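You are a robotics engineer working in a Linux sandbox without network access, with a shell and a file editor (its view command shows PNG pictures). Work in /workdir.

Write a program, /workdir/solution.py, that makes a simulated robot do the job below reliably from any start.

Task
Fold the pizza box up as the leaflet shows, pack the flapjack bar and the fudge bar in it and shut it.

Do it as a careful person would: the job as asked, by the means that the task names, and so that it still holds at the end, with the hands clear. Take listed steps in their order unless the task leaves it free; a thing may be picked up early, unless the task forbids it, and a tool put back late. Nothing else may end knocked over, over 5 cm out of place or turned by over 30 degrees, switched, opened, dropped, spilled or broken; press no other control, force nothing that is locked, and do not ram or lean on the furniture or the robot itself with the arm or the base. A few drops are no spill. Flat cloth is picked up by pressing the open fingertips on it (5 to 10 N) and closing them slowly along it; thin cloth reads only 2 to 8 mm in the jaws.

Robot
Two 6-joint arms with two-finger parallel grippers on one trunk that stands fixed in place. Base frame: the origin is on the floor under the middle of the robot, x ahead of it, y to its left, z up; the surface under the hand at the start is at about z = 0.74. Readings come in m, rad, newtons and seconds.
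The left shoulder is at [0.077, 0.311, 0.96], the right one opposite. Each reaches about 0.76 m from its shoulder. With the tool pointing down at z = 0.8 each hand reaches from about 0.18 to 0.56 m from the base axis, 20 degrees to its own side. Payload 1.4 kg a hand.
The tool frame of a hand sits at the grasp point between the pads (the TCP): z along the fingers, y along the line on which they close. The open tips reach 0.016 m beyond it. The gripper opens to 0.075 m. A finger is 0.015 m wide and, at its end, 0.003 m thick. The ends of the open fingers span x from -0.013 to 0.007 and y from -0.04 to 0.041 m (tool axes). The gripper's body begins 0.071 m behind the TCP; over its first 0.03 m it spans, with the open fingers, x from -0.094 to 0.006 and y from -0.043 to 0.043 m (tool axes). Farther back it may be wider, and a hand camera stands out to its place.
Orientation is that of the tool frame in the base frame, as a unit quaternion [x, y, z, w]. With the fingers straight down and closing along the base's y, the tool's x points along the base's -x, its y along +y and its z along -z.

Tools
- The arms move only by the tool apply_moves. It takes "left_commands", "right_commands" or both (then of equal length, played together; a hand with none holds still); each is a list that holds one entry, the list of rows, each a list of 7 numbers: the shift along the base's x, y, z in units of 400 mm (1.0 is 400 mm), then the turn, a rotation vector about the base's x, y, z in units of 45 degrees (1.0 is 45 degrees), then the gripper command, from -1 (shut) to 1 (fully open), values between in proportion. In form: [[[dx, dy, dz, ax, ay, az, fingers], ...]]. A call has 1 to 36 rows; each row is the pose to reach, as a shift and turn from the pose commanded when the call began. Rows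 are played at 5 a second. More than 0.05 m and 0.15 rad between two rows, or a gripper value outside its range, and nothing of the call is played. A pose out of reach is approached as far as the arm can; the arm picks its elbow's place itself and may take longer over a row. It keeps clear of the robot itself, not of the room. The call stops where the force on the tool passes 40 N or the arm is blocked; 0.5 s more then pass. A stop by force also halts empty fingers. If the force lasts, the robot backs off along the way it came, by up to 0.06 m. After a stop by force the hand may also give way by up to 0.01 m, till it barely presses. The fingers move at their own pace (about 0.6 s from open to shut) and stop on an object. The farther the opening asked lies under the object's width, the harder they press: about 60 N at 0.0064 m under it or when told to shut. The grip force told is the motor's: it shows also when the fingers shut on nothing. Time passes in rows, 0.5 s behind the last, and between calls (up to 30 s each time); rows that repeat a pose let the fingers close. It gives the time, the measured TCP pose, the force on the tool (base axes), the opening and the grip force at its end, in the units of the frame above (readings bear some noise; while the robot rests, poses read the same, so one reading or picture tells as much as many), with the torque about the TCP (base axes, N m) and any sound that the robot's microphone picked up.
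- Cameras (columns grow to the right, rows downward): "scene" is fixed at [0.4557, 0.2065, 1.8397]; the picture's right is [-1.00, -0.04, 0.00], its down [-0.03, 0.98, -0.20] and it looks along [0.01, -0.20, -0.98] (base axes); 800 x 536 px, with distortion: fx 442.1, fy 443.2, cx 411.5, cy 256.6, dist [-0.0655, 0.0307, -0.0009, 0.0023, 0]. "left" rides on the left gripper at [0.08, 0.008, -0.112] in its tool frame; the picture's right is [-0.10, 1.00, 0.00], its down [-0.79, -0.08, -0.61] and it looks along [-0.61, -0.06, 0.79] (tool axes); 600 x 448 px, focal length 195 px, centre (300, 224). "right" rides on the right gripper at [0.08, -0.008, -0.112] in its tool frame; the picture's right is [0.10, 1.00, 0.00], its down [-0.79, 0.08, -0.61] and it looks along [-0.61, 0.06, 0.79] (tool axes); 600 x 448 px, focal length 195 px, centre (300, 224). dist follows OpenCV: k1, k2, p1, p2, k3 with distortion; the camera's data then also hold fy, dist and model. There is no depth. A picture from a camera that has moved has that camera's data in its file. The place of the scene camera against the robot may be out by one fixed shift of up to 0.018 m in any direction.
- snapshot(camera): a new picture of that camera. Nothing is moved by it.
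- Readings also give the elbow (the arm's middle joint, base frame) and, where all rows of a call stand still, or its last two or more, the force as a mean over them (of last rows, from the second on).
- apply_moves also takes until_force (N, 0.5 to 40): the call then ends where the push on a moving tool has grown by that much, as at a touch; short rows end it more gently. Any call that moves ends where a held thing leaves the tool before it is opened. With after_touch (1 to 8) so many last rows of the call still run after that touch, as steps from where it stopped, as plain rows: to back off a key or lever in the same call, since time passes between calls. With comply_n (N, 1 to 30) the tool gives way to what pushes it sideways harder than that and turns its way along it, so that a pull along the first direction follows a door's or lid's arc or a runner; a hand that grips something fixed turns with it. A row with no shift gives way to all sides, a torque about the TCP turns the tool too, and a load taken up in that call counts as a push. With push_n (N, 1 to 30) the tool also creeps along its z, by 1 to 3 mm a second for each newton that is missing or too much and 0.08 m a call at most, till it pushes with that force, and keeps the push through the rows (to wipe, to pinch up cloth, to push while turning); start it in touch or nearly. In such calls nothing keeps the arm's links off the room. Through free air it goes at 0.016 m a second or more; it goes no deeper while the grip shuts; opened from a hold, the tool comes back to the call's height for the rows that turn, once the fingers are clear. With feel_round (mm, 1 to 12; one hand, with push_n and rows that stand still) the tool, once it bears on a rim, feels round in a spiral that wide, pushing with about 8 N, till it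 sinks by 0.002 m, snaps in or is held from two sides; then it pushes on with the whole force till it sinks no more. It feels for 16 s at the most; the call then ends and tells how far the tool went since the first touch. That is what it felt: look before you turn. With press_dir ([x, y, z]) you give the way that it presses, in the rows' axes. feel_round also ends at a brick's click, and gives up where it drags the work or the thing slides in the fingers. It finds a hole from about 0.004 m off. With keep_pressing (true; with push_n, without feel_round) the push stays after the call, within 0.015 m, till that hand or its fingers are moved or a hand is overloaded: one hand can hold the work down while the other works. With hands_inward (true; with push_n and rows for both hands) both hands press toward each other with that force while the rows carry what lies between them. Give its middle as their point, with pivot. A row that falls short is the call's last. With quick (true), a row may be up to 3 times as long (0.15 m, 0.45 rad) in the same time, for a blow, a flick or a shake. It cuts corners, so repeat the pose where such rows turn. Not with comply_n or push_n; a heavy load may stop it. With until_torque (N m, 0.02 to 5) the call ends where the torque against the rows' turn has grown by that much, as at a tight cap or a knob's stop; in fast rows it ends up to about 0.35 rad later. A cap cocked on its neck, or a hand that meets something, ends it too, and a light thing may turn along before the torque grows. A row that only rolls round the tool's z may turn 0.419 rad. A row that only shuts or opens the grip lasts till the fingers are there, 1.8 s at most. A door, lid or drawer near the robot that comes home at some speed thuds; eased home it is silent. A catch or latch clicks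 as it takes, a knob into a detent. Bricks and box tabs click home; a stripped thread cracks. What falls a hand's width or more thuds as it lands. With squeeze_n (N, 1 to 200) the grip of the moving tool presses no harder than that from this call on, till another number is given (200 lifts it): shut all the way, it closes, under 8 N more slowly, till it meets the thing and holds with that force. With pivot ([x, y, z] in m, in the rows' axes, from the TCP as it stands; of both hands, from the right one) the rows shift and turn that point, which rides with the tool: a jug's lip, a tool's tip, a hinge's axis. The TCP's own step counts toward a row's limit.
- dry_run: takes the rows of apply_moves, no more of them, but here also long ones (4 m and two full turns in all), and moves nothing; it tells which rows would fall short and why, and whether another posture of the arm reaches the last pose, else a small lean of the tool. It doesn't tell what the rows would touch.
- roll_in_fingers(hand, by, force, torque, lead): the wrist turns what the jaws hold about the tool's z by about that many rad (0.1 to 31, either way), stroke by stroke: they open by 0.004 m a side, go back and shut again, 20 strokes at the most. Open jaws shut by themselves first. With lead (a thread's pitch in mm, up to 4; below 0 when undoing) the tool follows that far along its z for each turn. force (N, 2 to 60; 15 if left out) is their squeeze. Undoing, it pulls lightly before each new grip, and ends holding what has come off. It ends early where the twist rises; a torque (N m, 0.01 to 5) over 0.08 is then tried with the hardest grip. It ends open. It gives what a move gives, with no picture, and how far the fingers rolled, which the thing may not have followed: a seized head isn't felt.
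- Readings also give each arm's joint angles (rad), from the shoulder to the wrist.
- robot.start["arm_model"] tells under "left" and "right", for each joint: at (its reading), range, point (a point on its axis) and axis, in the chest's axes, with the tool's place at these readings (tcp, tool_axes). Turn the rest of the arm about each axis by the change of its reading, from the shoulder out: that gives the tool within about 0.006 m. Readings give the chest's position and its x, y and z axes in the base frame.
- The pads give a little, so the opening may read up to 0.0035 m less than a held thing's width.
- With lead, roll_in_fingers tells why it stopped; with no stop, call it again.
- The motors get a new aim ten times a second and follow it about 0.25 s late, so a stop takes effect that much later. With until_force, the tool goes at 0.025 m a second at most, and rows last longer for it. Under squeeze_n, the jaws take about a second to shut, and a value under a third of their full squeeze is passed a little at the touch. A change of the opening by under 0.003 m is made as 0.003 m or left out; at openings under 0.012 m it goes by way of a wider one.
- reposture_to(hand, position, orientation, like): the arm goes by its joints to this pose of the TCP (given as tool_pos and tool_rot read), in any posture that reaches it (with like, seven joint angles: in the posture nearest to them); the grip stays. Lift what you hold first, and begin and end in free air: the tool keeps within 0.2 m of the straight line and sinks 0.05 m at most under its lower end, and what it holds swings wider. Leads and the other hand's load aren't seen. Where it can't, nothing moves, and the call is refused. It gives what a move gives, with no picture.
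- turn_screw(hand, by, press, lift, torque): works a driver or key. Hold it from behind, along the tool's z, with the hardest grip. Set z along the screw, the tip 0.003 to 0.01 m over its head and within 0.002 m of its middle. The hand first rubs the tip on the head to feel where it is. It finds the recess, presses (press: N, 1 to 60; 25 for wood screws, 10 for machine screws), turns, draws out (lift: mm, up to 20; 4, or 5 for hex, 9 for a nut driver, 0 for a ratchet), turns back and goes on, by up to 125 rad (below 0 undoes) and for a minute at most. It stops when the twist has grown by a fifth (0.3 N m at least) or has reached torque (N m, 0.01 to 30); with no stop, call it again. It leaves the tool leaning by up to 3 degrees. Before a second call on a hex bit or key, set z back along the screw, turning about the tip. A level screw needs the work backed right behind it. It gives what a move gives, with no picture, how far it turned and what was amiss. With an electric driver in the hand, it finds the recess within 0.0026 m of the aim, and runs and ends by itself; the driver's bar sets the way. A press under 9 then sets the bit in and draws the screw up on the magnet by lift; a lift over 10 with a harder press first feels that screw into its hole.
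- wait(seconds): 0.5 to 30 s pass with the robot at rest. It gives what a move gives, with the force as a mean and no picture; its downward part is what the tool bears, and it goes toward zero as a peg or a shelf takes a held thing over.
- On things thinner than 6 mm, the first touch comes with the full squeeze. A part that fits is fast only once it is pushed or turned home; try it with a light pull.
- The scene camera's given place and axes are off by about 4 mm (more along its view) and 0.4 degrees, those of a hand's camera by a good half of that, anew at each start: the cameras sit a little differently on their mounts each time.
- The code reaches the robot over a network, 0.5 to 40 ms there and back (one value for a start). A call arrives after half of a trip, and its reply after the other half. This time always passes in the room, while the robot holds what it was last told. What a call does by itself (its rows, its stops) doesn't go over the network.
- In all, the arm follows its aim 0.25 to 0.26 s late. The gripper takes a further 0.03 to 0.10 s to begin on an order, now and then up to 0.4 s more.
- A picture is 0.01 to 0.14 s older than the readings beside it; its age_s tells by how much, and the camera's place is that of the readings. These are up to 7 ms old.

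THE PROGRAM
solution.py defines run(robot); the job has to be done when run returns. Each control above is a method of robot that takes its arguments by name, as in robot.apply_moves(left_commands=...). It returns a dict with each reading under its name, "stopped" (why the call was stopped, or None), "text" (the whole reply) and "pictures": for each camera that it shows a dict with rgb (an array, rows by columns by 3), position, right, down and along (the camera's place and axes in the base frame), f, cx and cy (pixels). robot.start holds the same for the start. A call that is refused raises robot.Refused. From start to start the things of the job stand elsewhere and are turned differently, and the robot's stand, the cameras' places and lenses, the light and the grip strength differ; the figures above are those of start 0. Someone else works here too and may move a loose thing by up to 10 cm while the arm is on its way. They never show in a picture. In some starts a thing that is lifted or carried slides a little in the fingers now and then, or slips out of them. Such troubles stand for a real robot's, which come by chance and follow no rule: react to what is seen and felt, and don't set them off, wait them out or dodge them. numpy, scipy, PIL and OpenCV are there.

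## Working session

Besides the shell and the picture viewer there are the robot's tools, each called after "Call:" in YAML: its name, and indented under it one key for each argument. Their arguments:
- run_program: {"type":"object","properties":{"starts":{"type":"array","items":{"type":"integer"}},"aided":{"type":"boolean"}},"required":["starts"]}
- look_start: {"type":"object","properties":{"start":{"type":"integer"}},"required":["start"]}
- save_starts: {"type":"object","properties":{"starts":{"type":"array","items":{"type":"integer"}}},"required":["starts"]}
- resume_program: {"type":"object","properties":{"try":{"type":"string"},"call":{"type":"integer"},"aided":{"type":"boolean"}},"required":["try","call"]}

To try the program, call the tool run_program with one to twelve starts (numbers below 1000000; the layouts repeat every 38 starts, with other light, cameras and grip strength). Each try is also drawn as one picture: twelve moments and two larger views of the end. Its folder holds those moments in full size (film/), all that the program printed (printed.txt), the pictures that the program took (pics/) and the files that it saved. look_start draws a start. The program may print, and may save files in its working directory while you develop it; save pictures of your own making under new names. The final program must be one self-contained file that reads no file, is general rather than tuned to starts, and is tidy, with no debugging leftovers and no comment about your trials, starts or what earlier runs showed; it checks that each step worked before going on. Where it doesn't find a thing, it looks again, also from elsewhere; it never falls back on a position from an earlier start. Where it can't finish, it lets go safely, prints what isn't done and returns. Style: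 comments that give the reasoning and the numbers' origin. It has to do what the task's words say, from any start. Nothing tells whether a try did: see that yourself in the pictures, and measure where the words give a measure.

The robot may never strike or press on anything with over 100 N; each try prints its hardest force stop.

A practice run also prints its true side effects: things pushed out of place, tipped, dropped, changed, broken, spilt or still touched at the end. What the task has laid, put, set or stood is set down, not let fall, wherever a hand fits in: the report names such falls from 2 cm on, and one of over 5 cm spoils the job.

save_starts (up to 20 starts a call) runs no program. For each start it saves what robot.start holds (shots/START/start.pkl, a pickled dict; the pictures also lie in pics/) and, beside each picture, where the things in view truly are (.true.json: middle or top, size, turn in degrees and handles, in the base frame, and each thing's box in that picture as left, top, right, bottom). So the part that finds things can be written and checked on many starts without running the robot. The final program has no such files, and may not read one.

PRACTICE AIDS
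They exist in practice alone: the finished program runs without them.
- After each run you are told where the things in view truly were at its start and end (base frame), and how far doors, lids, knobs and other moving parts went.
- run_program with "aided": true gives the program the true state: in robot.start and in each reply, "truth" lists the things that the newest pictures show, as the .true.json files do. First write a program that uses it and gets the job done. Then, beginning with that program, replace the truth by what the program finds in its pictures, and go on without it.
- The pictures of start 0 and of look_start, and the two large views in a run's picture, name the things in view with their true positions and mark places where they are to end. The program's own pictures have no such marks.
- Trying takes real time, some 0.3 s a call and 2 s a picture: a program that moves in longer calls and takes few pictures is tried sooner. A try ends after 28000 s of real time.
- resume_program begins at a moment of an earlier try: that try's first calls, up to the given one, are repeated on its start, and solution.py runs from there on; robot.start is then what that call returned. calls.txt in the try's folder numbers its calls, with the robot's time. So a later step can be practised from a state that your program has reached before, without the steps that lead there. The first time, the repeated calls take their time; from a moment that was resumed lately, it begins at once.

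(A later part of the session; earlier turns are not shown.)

```bash
cd /workdir && ls src dev && wc -l src/*.py && cat dev/c3.py && sed -n 100,200p src/e_move.py
```

```text
dev:
bench.py
bound.pkl
brief.sh
c1.pkl
c1.py
c2.py
c3.pkl
c3.py
call.py
chain.py
ck.py
dbg.py
dry.py
e.py
ed.py
final.py
fit.py
geo.py
last.sh
layouts.pkl
leaf.py
lib.py
m1.log
m2.log
map0.log
map0.pkl
map1.log
map1.pkl
maps.py
mk.sh
model.py
mont.py
notes1.txt
notes2.txt
off.py
p1.py
pairs.pkl
pairs2.pkl
pairs3.pkl
sh.sh
show.sh
solution_072.py
src_069
src_072
src_081
src_093
src_096
src_098
src_old
step.sh
sum.sh
t1.py
t10.py
t11.py
t12.py
t13.py
t14.py
t15.py
t16.py
t17.py
t18.py
t19.py
t2.py
t20.py
t21.py
t22.py
t23.py
t24.py
t25.py
t26.py
t27.py
t28.py
t29.py
t3.py
t30.py
t31.py
t31b.py
t32.py
t33.py
t34.py
t35.py
t4.py
t40.py
t41.py
t42.py
t43.py
t44.py
t45.py
t46.py
t47.py
t48.py
t5.py
t50.py
t51.py
t52.py
t53.py
t54.py
t55.py
t56.py
t57.py
t58.py
t6.py
t7.py
t8.py
t9.py
tidy.py
tile.py
tmpl.py
top.py
true.py
undef.py

src:
a_base.py
b_box.py
c_see.py
c_tour.py
d_est.py
d_room.py
e_move.py
e_watch.py
f_fold.py
g_place.py
h_lid.py
i_bars.py
j_job.py
   126 src/a_base.py
    58 src/b_box.py
   143 src/c_see.py
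   139 src/c_tour.py
    79 src/d_est.py
    70 src/d_room.py
   167 src/e_move.py
   100 src/e_watch.py
   333 src/f_fold.py
    80 src/g_place.py
   175 src/h_lid.py
   170 src/i_bars.py
    92 src/j_job.py
  1732 total
import glob,re,cv2,numpy as np,pickle,collections,time
seen={}
for d in sorted(glob.glob('runs/*_start*')):
    k=int(d.split('start')[1]); n=len(glob.glob(d+'/pics/*.png'))
    if n>seen.get(k,(0,))[0]: seen[k]=(n,d)
TINTS=np.array([(-0.10,0.24),(0.18,0.37),(0.07,0.11)])
def cast(rgb):
    im=cv2.GaussianBlur(rgb.astype(np.float32),(0,0),1.5)[::2,::2]+4
    L=np.log(im[(im.max(-1)>35)&(im.max(-1)<245)])
    H=np.histogram2d(L[:,0]-L[:,1],L[:,1]-L[:,2],160,[(-0.8,0.8)]*2)[0]
    H=np.sqrt(cv2.GaussianBlur(H,(0,0),2.5))
    score=sum(H[i-25:i+26,j-25:j+26] for i,j in np.round(TINTS*100+80).astype(int))
    return (np.array(np.unravel_index(score.argmax(),score.shape))-24.5)/100
if __name__=='__main__':
  out=[]
  for k,(n,d) in sorted(seen.items()):
    if n<15: continue
    for cam in('scene','left','right'):
        fs=sorted(glob.glob(d+'/pics/*_%s.png'%cam)); fs=fs[:3]+fs[3::max(len(fs)//6,1)]
        v=np.array([cast(cv2.imread(f)[...,::-1]) for f in fs]); out.append((k,cam,v))
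  pickle.dump(out,open('dev/c3.pkl','wb'))
  np.set_printoptions(precision=3,suppress=True,linewidth=200)
  for cam in('scene','left','right'):
    V=[o[2] for o in out if o[1]==cam]; med=np.array([np.median(v,0) for v in V]); dev=np.vstack([v-m for v,m in zip(V,med)]); first=np.array([v[0] for v in V])-med
    print(cam,'mean',med.mean(0),'sd',med.std(0),'within',dev.std(0),'max',abs(dev).max(0),'n>.06',(abs(dev).max(1)>0.06).sum(),len(dev),'first',first.mean(0),first.std(0),abs(first).max(0))
  for k,cam,v in out:
    if abs(np.median(v,0)).max()>0.1 or abs(v-np.median(v,0)).max()>0.09: print(k,cam,' '.join('%.0f,%.0f'%tuple(x*100) for x in v))
                    raise Stuck('an arm cannot follow its way')
        if free:
            for h in rows:
                if h in s.lost or np.linalg.norm(s.read(h)[0]-forward(h,s.q[h])[0])>25: s.resync(h); continue
                e=np.clip(s.q[h]-inverse(h,*s.read(h)),-0.02,0.02); e[1:4]*=ramp(s.q[h][2],0.6,1.0)
                s.bias[h]+=0.25*e; s.fric[h]=np.clip(s.fric[h]+0.2*e*s.lead[h],0.4*FRICTION,2*FRICTION)
        return True
    def halt(s,h):
        """Take the pose where the hand has stopped as its aim."""
        grip=s.aim[h].grip; s.aim[h]=s.here(h); s.aim[h].grip=grip; s.q[h]=inverse(h,*s.read(h)); s.lead[h]*=0
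    def note(s): s.clicks+=s.last['text'].count('click'); s.overloads+='limit' in(s.last['stopped'] or'')
    def wait(s,seconds): s.last=s.robot.wait(seconds=seconds); s.note()
    def go(s,h,*pts,step=30.,spin=6.,**kw): return s.play({h:s.path(h,pts,step,spin)},**kw)
    def resync(s,h):
        """After a stop the robot's commanded pose is unknown; a move by the joints sets it anew."""
        p,R,_=s.row(h,s.aim[h])
        try: s.last=s.robot.reposture_to(hand=h,position=(p/1000).tolist(),orientation=Rotation.from_matrix(R).as_quat().tolist(),like=list(s.last[h+'_joint angles']))
        except s.robot.Refused: return
        s.cmd[h]=(p,R); s.lost.discard(h); s.note()
    def berth(s,h,q,w,card,other):
        """The clearance of an arm on its way, and of what it carries."""
        p,R,_,_=forward(h,q); room=s.clearance(arm_balls(h,q,w),arm_balls(h,s.est.joints(h,p,R,1),w),card,None,other)
        if h not in s.cargo: return room
        P=p+s.cargo[h]@R.T; return min(room,card.gaps(P).min()-18,beyond(P,s.room.solids()).min()-18,P[:,2].min()-TABLE-22,s.room.on_table(P).min()+8)
    def route(s,h,goal,start=None):
        """Poses that lead by the joints to the goal, and how much they lack of 14 mm clearance. It tries the direct way, ways over higher poses, then random detours."""
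        start=start or s.aim[h]; card=Card(s.est.box()); other=s.bulk(OTHER[h]); a,z,home=(inverse(h,p.tcp,p.R) for p in(start,goal,rest_pose(h)))
        def raised(q,by): return q+np.array([0,-0.3,0.05,0.05,0,0])*by
        def tucked(q): return np.r_[q[0],home[1:5],q[5]]
        vias=[[],[raised((a+z)/2,0.5)]]+[[raised(a,k),raised(z,k)] for k in(0.35,0.8,1.4)]+[[raised(a,k),tucked(a),tucked(z),raised(z,k)] for k in(0,0.4,0.9)]+[[raised(a,k),home,raised(z,k)] for k in(0,0.4,0.9)]
        vias+=[[z+(a-z)*DICE.uniform()+DICE.normal(size=6)*[0.1,0.25,0.3,0.3,0.15,0.2]] for _ in range(80)]
        best=(-np.inf,None); ends=[s.berth(h,q,p.w,card,other) for q,p in((a,start),(z,goal))]
        for via in vias:
            qs=[a]
            for q in via+[z]:
                n=int(max(abs(q-qs[-1])/[0.07,0.07,0.09,0.12,0.12,0.135]))+1; qs+=list(np.linspace(qs[-1],q,n+1)[1:])
            k=np.arange(len(qs)); ws=start.w+(goal.w-start.w)*np.minimum(k/min(k[-1],5),1)
            need=np.minimum(14,np.minimum(ends[0]-2+3*k,ends[1]-2+3*k[::-1]))
            lack=np.inf
            for q,w,m in zip(qs,ws,need):
                lack=min(lack,s.berth(h,q,w,card,other)-m,300*joint_margin(q))
                if lack<best[0]: break
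            if lack>best[0]: best=(lack,[pose_of(h,q,w) for q,w in zip(qs[1:-1],ws[1:-1])]+[goal])
            if lack>=0 or via is vias[10] and best[0]>-6: break
        return best
    def at_rest(s,h): return np.linalg.norm(s.aim[h].tcp-rest_pose(h).tcp)<5
    def travel(s,h,goal):
        if h in s.lost and s.here(h).point(TIP)[2]>TABLE+25: s.halt(h); s.resync(h)
        lack,pts=s.route(h,goal)
        if lack<-14 and not s.at_rest(OTHER[h]) and not s.aim[OTHER[h]].f.any():
            s.play({OTHER[h]:s.route(OTHER[h],rest_pose(OTHER[h]))[1]}); lack,pts=s.route(h,goal)
        if lack<-14: raise Stuck('no clear way for the %s arm'%h)
        return s.play({h:pts},free=True,squeeze_n=200)
    def look(s,name):
        r=s.robot.snapshot(camera=name); tell(r)
        vw=s.est.view(name,r['pictures'][name],None if name=='scene' else s.read(name)); vw.room=s.room
        for h in HANDS: vw.hide(s.balls(h,s.here(h)),RADII*np.where(DEPTH>200,0.85,1))
        for h,P in s.cargo.items(): vw.hide(s.here(h).tcp+P@s.here(h).R.T,np.full(len(P),13))
        return vw
def search(score,*ranges,draws=150):
    """The best arguments for score(): random draws from the ranges (lists are choices), then smaller and smaller steps from the best."""
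    def draw(): return [r[DICE.integers(len(r))] if isinstance(r,list) else DICE.uniform(*r) for r in ranges]
    def vary(near,size): return [x if isinstance(r,list) else float(np.clip(x+DICE.normal()*size*(r[1]-r[0]),*r)) for x,r in zip(near,ranges)]
    found=sorted(((score(*x),x) for x in(draw() for _ in range(draws))),key=lambda f:-f[0])[:3]
    for k in range(draws):
        i=k%3 if k<draws//2 else int(np.argmax([f[0] for f in found])); x=vary(found[i][1],0.15*(1-k/draws)+0.015); v=score(*x)
        if v>found[i][0]: found[i]=(v,x)
    return max(found,key=lambda f:f[0])
```

```bash
cd /workdir && cat src/i_bars.py
```

```text
# ---------------------------------------------------------------- the bars
BALANCED=8
def bar_pose(place,floor,h,sign,along,pitch,slant,w,up=0):
    """The jaws across a bar that lies at (x, y, heading), the lower fingertip 3 mm above what it lies on."""
    a=heading(place[2]); y=cross(Z,a)*sign; R=rot(a,slant)@rot(y,pitch)@np.array([cross(y,-Z),y,-Z]).T
    low=(SHUT[:,:3]@R[2]+SHUT[:,4]*BAR[1]/2*R[2,1]-SHUT[:,3]).min(); at=np.array([-2.,0,9])
    return Pt([*(place[:2]+a[:2]*along),floor+3-low+at@R[2]+up],R,w,at)
def in_box(st,place):
    """A place in the room as seen in the box's frame."""
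    return np.array([*((np.array([*place[:2],0])-st.c)@st.R)[:2],place[2]-place_of(st)[2]])
def in_room(st,spot): return np.array([*(st.c+st.R@[*spot[:2],0])[:2],spot[2]+place_of(st)[2]])
def bar_rim(place,wider=0):
    """Points round a bar's outline at the table's height."""
    corners=np.array(rectangle(BAR[0],BAR[1]+2*wider)[0]); P=np.linspace(corners,np.roll(corners,1,0),5).reshape(-1,2)
    return np.c_[P,0*P[:,0]]@rot(Z,place[2]).T+[*place[:2],TABLE]
def bar_points(place):
    """Points 12 mm apart through the middle of a bar that lies on the table."""
    P=np.array([(u,v,BAR[2]/2) for u in np.linspace(-48,48,9) for v in(-18,-6,6,18)])
    return P@rot(Z,place[2]).T+[*place[:2],TABLE]
def to_walls(spot):
    """The least distance from a bar in the box to a wall; the rolled front takes 10 mm off the floor."""
    P=bar_rim(spot); return min(82-P[:,0].max(),87+P[:,0].min(),85-abs(P[:,1]).max())
def free_slots(b):
    """Places for a bar, side by side with the other one, with 12 mm between them for a finger. 34 mm off the middle leaves as much room to the wall."""
    def free(spot): return all(beyond(bar_rim(spot,12),block([*p[:2],TABLE],p[2],BAR/2)).min()>0 for p in b.packed.values())
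    slots=([(*arc(off,a)-[2,0],a+90) for off in(34,39,44)] for a in(0,90,180,270))
    return [spot for row in slots for spot in list(filter(free,row))[:1]]
def plan_bar(b,st,name,slot,draws=100):
    """The best grasp for taking a bar to this place in the box: (worth, clearance, hand, turn of the bar, grasp)."""
    card=Card(st); lies=np.array(b.room.bars[name],float); floor=TABLE+THICK
    def clearance(h,flip,*how):
        goal=in_room(st,slot)+[0,0,flip]; m=np.inf
        for pt,touch in((bar_pose(lies,TABLE,h,*how,OPEN),('base','lid','back')),(bar_pose(goal,floor,h,*how,60),('base',)),(bar_pose(goal,floor,h,*how,60,up=75),()),(bar_pose(lies,TABLE,h,*how,OPEN,up=40),())):
            m=min(m,b.spare(h,pt,card,touch,bar=name))
            if m<-15: break
        return m
    def score(h,flip,*how): return min(clearance(h,flip,*how),8)-0.04*abs(how[2])-0.3*abs(how[3])-0.15*abs(how[1])
    value,how=max((search(score,[h],[0,180],[1,-1],(-BALANCED,BALANCED),(-60,60),(-12,12),draws=draws) for h in HANDS),key=lambda f:f[0])
    return value,clearance(*how),*how
def note_bar(b,name,place):
    """Book a bar as packed if it lies well inside the box and leaves room for the other one."""
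    spot=in_box(b.est.box(),place); b.room.bars.pop(name,None); b.packed[name]=spot
    if not b.locked or to_walls(spot)<5 or len(b.packed)<2 and not free_slots(b): del b.packed[name]; b.room.bars[name]=place
def seek_bar(b,name):
    """Look for a bar with the scene camera, then with a hand's camera where it was last."""
    for g in HANDS: make_way(b,g)
    def views():
        yield from scene_views(b)
        for place in filter(np.any,[b.room.bars.get(name,0),place_of(b.est.box())]):
            h=min(HANDS,key=lambda h:abs(shoulder(h)[1]-place[1])); go_to_view(b,h,np.array([*place[:2],TABLE])); yield b.look(h); make_way(b,h)
    for vw in views():
        score,*place=find_bar(vw,name); log('seek',name,'%.2f'%score,I(place),tbar(name))
        if score>0.42: return note_bar(b,name,place)
    raise Stuck('the %s bar was not found'%name)
def draw_poses(place,h,along,bearing,far,low,*lean):
    """Shut fingers 5 mm behind a bar's far side, their tips `low` above the table, and the same after a pull of `far` mm. `along` counts toward the shoulder."""
    p=np.array([*place[:2],TABLE]); a,n=(v*np.sign(v@(p-shoulder(h))) for v in(heading(place[2]),heading(place[2]+90))); R=leaning(h,p,*lean)
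    L=(SHUT[:,:3]-TIP)@R.T; r=SHUT[:,3]; z=low-(L[:,2]-r).min(); behind=(r-L@n)[z+L[:,2]-r<BAR[2]].max()+BAR[1]/2+5
    return [Pt(p-a*along+n*behind+Z*z-rot(Z,bearing)@n*d,R,0) for d in(0,far)]
def plan_draw(b,st,name,draws=100):
    """A bar pulled a little toward its near end swings into line with the arm, which suits the grasp."""
    card=Card(st); lies=np.array(b.room.bars[name],float); rim=(rim_points(st)@st.R.T+st.c)*[1,1,0]+Z*TABLE; middle=np.array([*lies[:2],TABLE])
    def score(h,along,bearing,far,low,*lean):
        start,end=draw_poses(lies,h,along,bearing,far,low,*lean); m=min(b.spare(h,pt,card,(),bar=name) for pt in(start,end,start.but(Z*30)))
        if m>-15: m=min(m,*(b.spare(h,start.but((end.tcp-start.tcp)*t),card,(),bar=name) for t in(0.25,0.5,0.75)))
        if m<-15: return m
        P=middle+np.outer([0.25,0.5,0.75],end.tcp-start.tcp); free=min(cdist(P,rim).min(),beyond(P,b.room.solids(name)).min(),b.room.on_table(P).min())-62
        return min(m,6)+0.3*min(free,0)-0.08*np.linalg.norm((P[-1]-shoulder(h))[:2])-0.2*abs(along-7)-0.06*abs(bearing)-0.5*low+48
    return max((search(score,[h],(-10,35),(-30,30),(60,140),(0,8),(15,62),(-35,35),(-112,112),draws=3*draws) for h in HANDS),key=lambda f:f[0])
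def draw_bar(b,name):
    """Hook a bar that is too far off for any grasp, and pull it nearer."""
    value,(h,*how)=plan_draw(b,b.est.box(),name); log('draw %.0f'%value,h,I(how)); make_way(b,OTHER[h]); let_go(b,h)
    b.travel(h,draw_poses(b.room.bars[name],h,*how)[0].but(Z*45))
    if sight_bar(b,h,name): b.room.bars[name]+=drag(b,h,*draw_poses(b.room.bars[name],h,*how),1.5,24)*[0.7,0.7,0]; b.outcomes=({},); seek_bar(b,name)
def sight_bar(b,h,name):
    """Measure the bar's place from the hand above it; a faint match will do where the bar was expected. False if it has been moved, so that the plan no longer holds.
    A view flatter than 20 degrees tells nothing of the distance."""
    vw=b.look(h); score,*place=find_bar(vw,name); lies=np.array(b.room.bars[name],float); log('bar %.2f'%score,I(place),I(lies),tbar(name))
    change=way(lies,place); change[2]=(change[2]+90)%180-90; sight=unit([*lies[:2],TABLE]-vw.p); ahead=unit(sight*[1,1,0])
    vague=ahead*(change@ahead)*ramp(sight[2],-0.75,-0.35); off=np.linalg.norm((change-0.7*vague)*[1,1,2])
    if score<(0.2 if off<25 else 0.42) or off>30 and sight[2]>-0.6: seek_bar(b,name); return False
    b.room.bars[name]=lies+change-vague
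    return off<30
def carry_bar(b,name,h,how,goal,floor,lift):
    """Take a bar across its width with 5 N, which leaves no dent, lift it this high and set it down at goal(). If the way is barred, it is put back."""
    make_way(b,OTHER[h]); let_go(b,h); lies=np.array(b.room.bars[name],float); boxed=floor>TABLE
    def pick(w,**k): return bar_pose(lies,TABLE,h,*how,w,**k)
    def put(w,**k): return bar_pose(goal(),floor,h,*how,w,**k)
    def held(): return abs(b.width(h)-BAR[1])<7
    def carry(*pts,step=14): return b.go(h,*(pt.but(grip=30) for pt in pts),step=step) and held()
    b.travel(h,pick(OPEN,up=50))
    if not sight_bar(b,h,name): return
    lies=b.room.bars[name]
    shift=follow(b,h,[pick(OPEN,up=25)],step=14); follow(b,h,[pick(OPEN)],shift*0.8,step=10); rep(b,h,'down')
    b.go(h,pick(54),step=5); b.go(h,*[pick(48).but(grip=30)]*6,squeeze_n=5); rep(b,h,'grip'); del b.room.bars[name]
    b.cargo[h]=(bar_points(lies)-pick(48).tcp)@pick(48).R; trail=[pick(48,up=lift)]
    with suppress(Stuck):
        lack,pts=b.route(h,put(48,up=95 if boxed else lift),trail[0]) if lift>1 else (0,[put(48,up=lift)]); log('lack %.0f'%lack)
        lifted=lack>-8 and held() and carry(*trail); trail+=pts if lifted else []
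        if lifted and carry(*pts,step=22):
            if boxed: observe(b,h)
            carry(*(put(48,up=z) for z in((75,12) if boxed else (min(lift,12),))),*[put(48,up=-3)]*2,step=10); rep(b,h,'set')
    if held() and b.here(h).point(b.aim[h].at)[2]>TABLE+30:
        nearest=int(np.argmin([np.linalg.norm(pt.tcp-b.aim[h].tcp) for pt in trail]))
        b.outcomes=({},); carry(*trail[nearest::-1],*[pick(48,up=-3)]*2); rep(b,h,'back')
    b.cargo={}; b.go(h,*[b.aim[h].but(w=max(b.width(h),60))]*2,step=12,squeeze_n=200,again=1,carry_on=True)
    b.go(h,b.aim[h].but(Z*max(TABLE+(95 if boxed else 65)-b.aim[h].point()[2],0)),step=12,again=1,carry_on=True); b.room.bars[name]=lies
    vw=b.look(h); b.est.see(vw); score,*place=find_bar(b.est.view(h,vw.pic,vw.tool),name); log('bar %.2f'%score,I(way(goal(),place)),tbar(name))
    if score>0.42 and (boxed or unit([*place[:2],TABLE]-vw.p)[2]<-0.6): note_bar(b,name,place)
    else: seek_bar(b,name)
def bar_reach(b,name,place,h,how,card,*ups): return min(b.spare(h,bar_pose(place,TABLE,h,*how,OPEN,up),card,('base','lid','back'),bar=name) for up in ups)
def grasps(b,name,card,end):
    """The best grasp of a bar where it lies, no further than `end` off its middle, for each hand and either way round: (clearance, hand, grasp)."""
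    lies=np.array(b.room.bars[name],float)
    for h in HANDS:
        for sign in(1,-1):
            def score(*how): return min(bar_reach(b,name,lies,h,how,card,0,40),7)-0.3*abs(how[3])-2*abs(how[1])/end
            how=search(score,[sign],(-end,end),(-62,62),(-10,10),draws=120)[1]; yield bar_reach(b,name,lies,h,how,card,0,40),h,how
def plan_move(b,name,worth,height,later):
    """The place on the table that `worth` likes best, with 25 mm beside the bar for the fingers and within reach when the card stands as in `later`: (least clearance, hand, place, grasp).
    A bar that only slides may be taken near its end."""
    card=Card(b.est.box()); lies=np.array(b.room.bars[name],float); others=b.room.solids(name); found=[(-np.inf,-np.inf,None,None,None)]
    def free(P): return min(beyond(P,others).min(),card.gaps(P).min())
    def clearance(h,goal,how):
        m=min(free(bar_rim(goal,25))-4,b.room.on_table(bar_rim(goal)).min()-20)
        if not height: m=min(m,*(free(bar_rim(lies+(goal-lies)*t)) for t in(0.25,0.5,0.75)))
        for place,state,ups in((goal,later,(0,40)),(lies,card,(0,40)),((lies+goal)/2,card,(height,))):
            if m>-15: m=min(m,bar_reach(b,name,place,h,how,state,*ups))
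        return m
    for room,h,(sign,along,pitch,slant) in grasps(b,name,card,BALANCED if height else 44):
        def move(far,az,turned,pitch): return np.array([*(shoulder(h)+far*heading(az))[:2],lies[2]+turned]),(sign,along,pitch,slant)
        def score(*x): goal,how=move(*x); return min(clearance(h,goal,how),7)+worth(h,goal)-0.02*abs(how[2])-0.01*np.linalg.norm(goal-lies)
        if room<-4: continue
        value,x=search(score,(380,690),(-35,20) if h=='left' else (-20,35),(-90,90),(pitch-4,pitch+4) if room<12 else (max(pitch-45,-60),min(pitch+45,60)),draws=600); goal,how=move(*x)
        found.append((value-0.3*abs(slant),clearance(h,goal,how),h,goal,how))
    return max(found,key=lambda f:f[0])[1:]
def in_the_way(place):
    """How far a bar reaches into the two circles that the tray and the lid sweep at the places that suit the arms best."""
    return max(0,*(r-np.linalg.norm(bar_rim(place)[:,:2]-c,axis=1).min() for c,r in(((440,-30),250),((330,-300),220))))
def clear_bar(b,name):
    """While the blank is flat, see that a bar lies out of the way of the folding, and where a hand can take it past the folded box. It is set on a bare part of the table."""
    for g in HANDS: make_way(b,g)
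    lies=b.room.bars[name]; own=block([*lies[:2],TABLE],lies[2],BAR/2+20); later=Card(State([440,-20,TABLE],rot(Z,88),{**ROLLED,'back':22,'flap':60,**dict.fromkeys(EARS+WINGS,90)})); reach=max(room for room,_,_ in grasps(b,name,later,BALANCED))
    if reach>2 and in_the_way(lies)<35: return b.cleared.add(name)
    vw=b.look('scene'); bare=colours(vw)['table']
    def worth(h,place):
        P=np.r_[bar_rim(place,25),bar_rim(place,-10)]; share=np.maximum(lookup(vw,bare,P),beyond(P,own)[:,0]<=0).mean()
        return 30*min(share-0.9,0)-0.15*in_the_way(place)-0.06*max(np.linalg.norm((shoulder(h)-[*place[:2],0])[:2])-600,0)
    room,h,goal,how=plan_move(b,name,worth,30,later); log('clear %.0f'%room,h,I(lies),'%.0f/%.0f'%(in_the_way(lies),reach),*(h and (I(goal),'%.0f'%in_the_way(goal),I(how)) or()))
    if room>-1 and worth(h,goal)+min(room,3)>min(reach,3)-0.15*in_the_way(lies)+2: carry_bar(b,name,h,how,lambda:goal,TABLE,30)
    elif not(reach<-1 and room<=-1 and fetch_bar(b,name)): b.cleared.add(name)
def fetch_bar(b,name):
    """Bring a bar that is too far off for a grasp at its middle nearer to a shoulder, and into line with the arm. False if it is as well placed as can be."""
    def worth(h,place):
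        arm=np.array([*place[:2],960])-shoulder(h); return -0.08*max(np.linalg.norm(arm),540)-4*abs(heading(place[2]+90)@unit(arm))
    card=Card(b.est.box()); room,h,goal,how=plan_move(b,name,worth,0,card); log('tow %.0f'%room,*(h and (h,I(goal),I(how)) or()))
    if room>-2 and worth(h,goal)>worth(h,b.room.bars[name])+2: carry_bar(b,name,h,how,lambda:goal,TABLE,1)
    elif max(reach for reach,_,_ in grasps(b,name,card,BALANCED))<0: draw_bar(b,name)
    else: return False
    return True
def pack_bar(b,name):
    """Put a bar into the box, at a place that leaves a good one for the other bar."""
    st=b.est.box(); plans=[]
    for slot in free_slots(b):
        value,*plan=plan_bar(b,st,name,slot); opposite=(-4-slot[0],-slot[1],slot[2])
        later=min([plan_bar(b,st,n,opposite,60)[0] for n in b.room.bars if n!=name],default=0); plans.append((value+0.7*max(min(later,3),-10),slot,*plan))
    _,slot,room,h,flip,*how=max(plans,key=lambda f:f[0]); log('pack',I([p[0] for p in plans]),I(slot),'%.0f'%room,h,I(how))
    if room<0 and b.tries['pack the '+name]<4 and fetch_bar(b,name): return
    if room<-8: raise Stuck('no hand can take the %s bar to the box'%name)
    carry_bar(b,name,h,how,lambda:in_room(b.est.box(),slot)+[0,0,flip],TABLE+THICK,45)
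```

```bash
cd /workdir && cat src/j_job.py
```

```text
# ---------------------------------------------------------------- the job
# plan(body, state, draws) gives (worth, ...); do(body, plan) carries it out; a plan worth less than `good` asks for a better place; `unease` ranks the places.
Step=namedtuple('Step','name plan do good unease')
EARS,WINGS=('bear+','bear-','fear+','fear-'),('wing+','wing-')
def deed(name,do,*what): return Step(name,lambda b,st,draws:(0,),lambda b,plan:do(b,*what),0,None)
def pinching(verb,name,least,most,good,unease):
    return Step(verb+name,lambda b,st,draws:plan_pinch(b,st,name,draws),lambda b,plan:fold_flap(b,name,plan,least,most),good,unease)
def scooping(verb,name,unease,goal,force,seconds):
    return Step(verb+name,lambda b,st,draws:plan_scoop(b,st,name,goal,draws),lambda b,plan:scoop(b,name,plan,goal,force,seconds),6,unease)
def sweeping(verb,name,unease,goal,seconds):
    return Step(verb+name,lambda b,st,draws:plan_ear(b,st,name,goal,draws),lambda b,plan:fold_ear(b,name,plan,goal,seconds),5,unease)
def lifting(name,lift,good,unease): return Step(name,lambda b,st,draws:plan_raise(b,st,lift,draws),lambda b,plan:raise_lid(b,plan,lift),good,unease)
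def lacks(b,verb,name,aim,least):
    """Whether a crease is short of its angle. The aim is eased by 2 degrees with each go, down to what will just do."""
    return b.est.box().ang[name]<max(aim-2*b.tries[verb+name],least)
def tray_step(b,st):
    """Pictures 2 to 5 of the leaflet: side walls, ears, front wall, inner wall."""
    a=st.ang
    if not handles(st):
        for n in sorted(b.room.bars,key=lambda n:-b.room.bars[n][1]):
            if n not in b.cleared and b.tries['clear away the '+n]<4: return deed('clear away the '+n,clear_bar,n)
        return pinching('pinch ',max(SIDES,key=lambda n:plan_pinch(b,st,n)[0]+a[n]-3*b.tries['pinch '+n]),66,145,0,FOR_TRAY)
    straight=[n for n in SIDES if max(a['fear'+n[-1]],a['bear'+n[-1]])<30]
    for n in straight:
        if lacks(b,'pinch ',n,66,55): return pinching('pinch ',n,66,145,6,FOR_TRAY)
    for n in straight:
        if lacks(b,'crease ',n,83,76): return scooping('crease ',n,FOR_TRAY,147,24,4)
    for n in EARS:
        if lacks(b,'turn ',n,*((84,74) if n[0]=='b' else (76,70))): return sweeping('turn ',n,FOR_TRAY,*((160,4) if n[0]=='b' else (142,2)))
    if a['front']+bend(st,'inner')<21: return pinching('lift ','inner',21,70,3,FOR_TRAY)
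    for n in SIDES:
        if not wedged(st) and lacks(b,'true ',n,84,79): return scooping('true ',n,FOR_TRAY,102,0,1)
    return Step('roll the front',plan_roll,roll_over,6,FOR_TRAY)
def lid_step(b,st):
    """Pictures 6 and 7 of the leaflet: the back wall, then the lid's wings and its flap."""
    if b.tries['lay the lid back']<(4 if lid_height(st)>16 else b.back_folded): return Step('lay the lid back',plan_lay,lay_lid,3,FOR_BACK)
    for n in EARS[:2]:
        if lacks(b,'true ',n,88,82): return sweeping('true ',n,FOR_TRAY,166,4)
    if not b.back_folded and b.tries['lift the flap']+b.tries['fold the back']<5:
        if lacks(b,'lift the ','flap',16,10): return Step('lift the flap',plan_handle,lambda b,plan:fold_flap(b,'flap',plan,16,50),3,FOR_BACK)
        return lifting('fold the back',BY_FLAP,0,FOR_BACK)
    for n in WINGS:
        if lacks(b,'pinch ',n,66,55): return pinching('pinch ',n,66,145,6,FOR_WINGS)
    for n in WINGS:
        if lacks(b,'crease ',n,89,83): return scooping('crease ',n,FOR_WINGS,158,0,5)
    if lacks(b,'pinch ','flap',48,40): return pinching('pinch ','flap',48,102,6,FOR_LID)
    return lifting('raise the lid',BY_WING,4,FOR_LID)
def next_step(b):
    """The first thing that is still to be done."""
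    st=b.est.box()
    if not b.locked: return tray_step(b,st)
    if not b.tries['raise the lid'] or lid_angle(st)<11: return lid_step(b,st)
    for n in BARS:
        if n not in b.room.bars and n not in b.packed: return deed('find the '+n,seek_bar,n)
        if n not in b.packed: return deed('pack the '+n,pack_bar,n)
    if lid_angle(st)<178 or st.ang['flap']<80: return Step('shut the lid',plan_shut,shut_lid,6,FOR_LID)
    if not b.checked: return deed('check the lid',check_lid)
def take_step(b,step):
    """Plan the step and do it. The box is moved first if that gives the hands more room, or if the step has twice been broken off here."""
    st=b.est.box(); plan=step.plan(b,st,100)
    if -40<plan[0]<step.good: plan=max(plan,step.plan(b,st,220),key=lambda f:f[0])
    barred=step.unease and b.setbacks[step.name]>=2
    if barred or plan[0]<step.good and b.tries['shift for '+step.name]<2:
        log(step.name,'only %.0f'%plan[0]); b.tries['shift for '+step.name]+=1; b.setbacks[step.name]=0; place=find_place(b,st,step,min(plan[0],step.good)-7 if barred else plan[0])
        if place is not None: return shift_box(b,place)
    b.tries[step.name]+=1; told(b,step,plan)
    if plan[0]<-14: raise Stuck('there is no room for it')
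    b.setbacks[step.name]+=1; step.do(b,plan); b.setbacks[step.name]=0
def do_job(b):
    survey(b); lost=False; troubles=0
    while troubles<25:
        try:
            if lost: lost=False; refind(b)
            if b.outcomes: take_stock(b)
            step=next_step(b)
            if step is None or b.tries[step.name]>=6: break
            take_step(b,step)
        except(Stuck,b.robot.Refused) as why: log('STUCK',why); troubles+=1; lost=isinstance(why,Lost); come_clear(b)
    return next_step(b)
def stand_back(b):
    come_clear(b)
    for h in HANDS:
        with suppress(Stuck):
            if b.room: b.play({h:b.route(h,rest_pose(h))[1]},squeeze_n=200)
def run(robot):
    b=Body(robot); work(b)
def work(b):
    try:
        step=do_job(b); news=f'Not done: "{step.name}" and the steps after it.' if step else 'The box is folded, packed and shut.'
    except(Stuck,b.robot.Refused,np.linalg.LinAlgError) as why: news=f'The job is not done: {why}.'
    stand_back(b); print(news)
    if b.tries['raise the lid'] and not b.back_folded: print('Out of order: the back wall went up only after the wings had been folded.')
```

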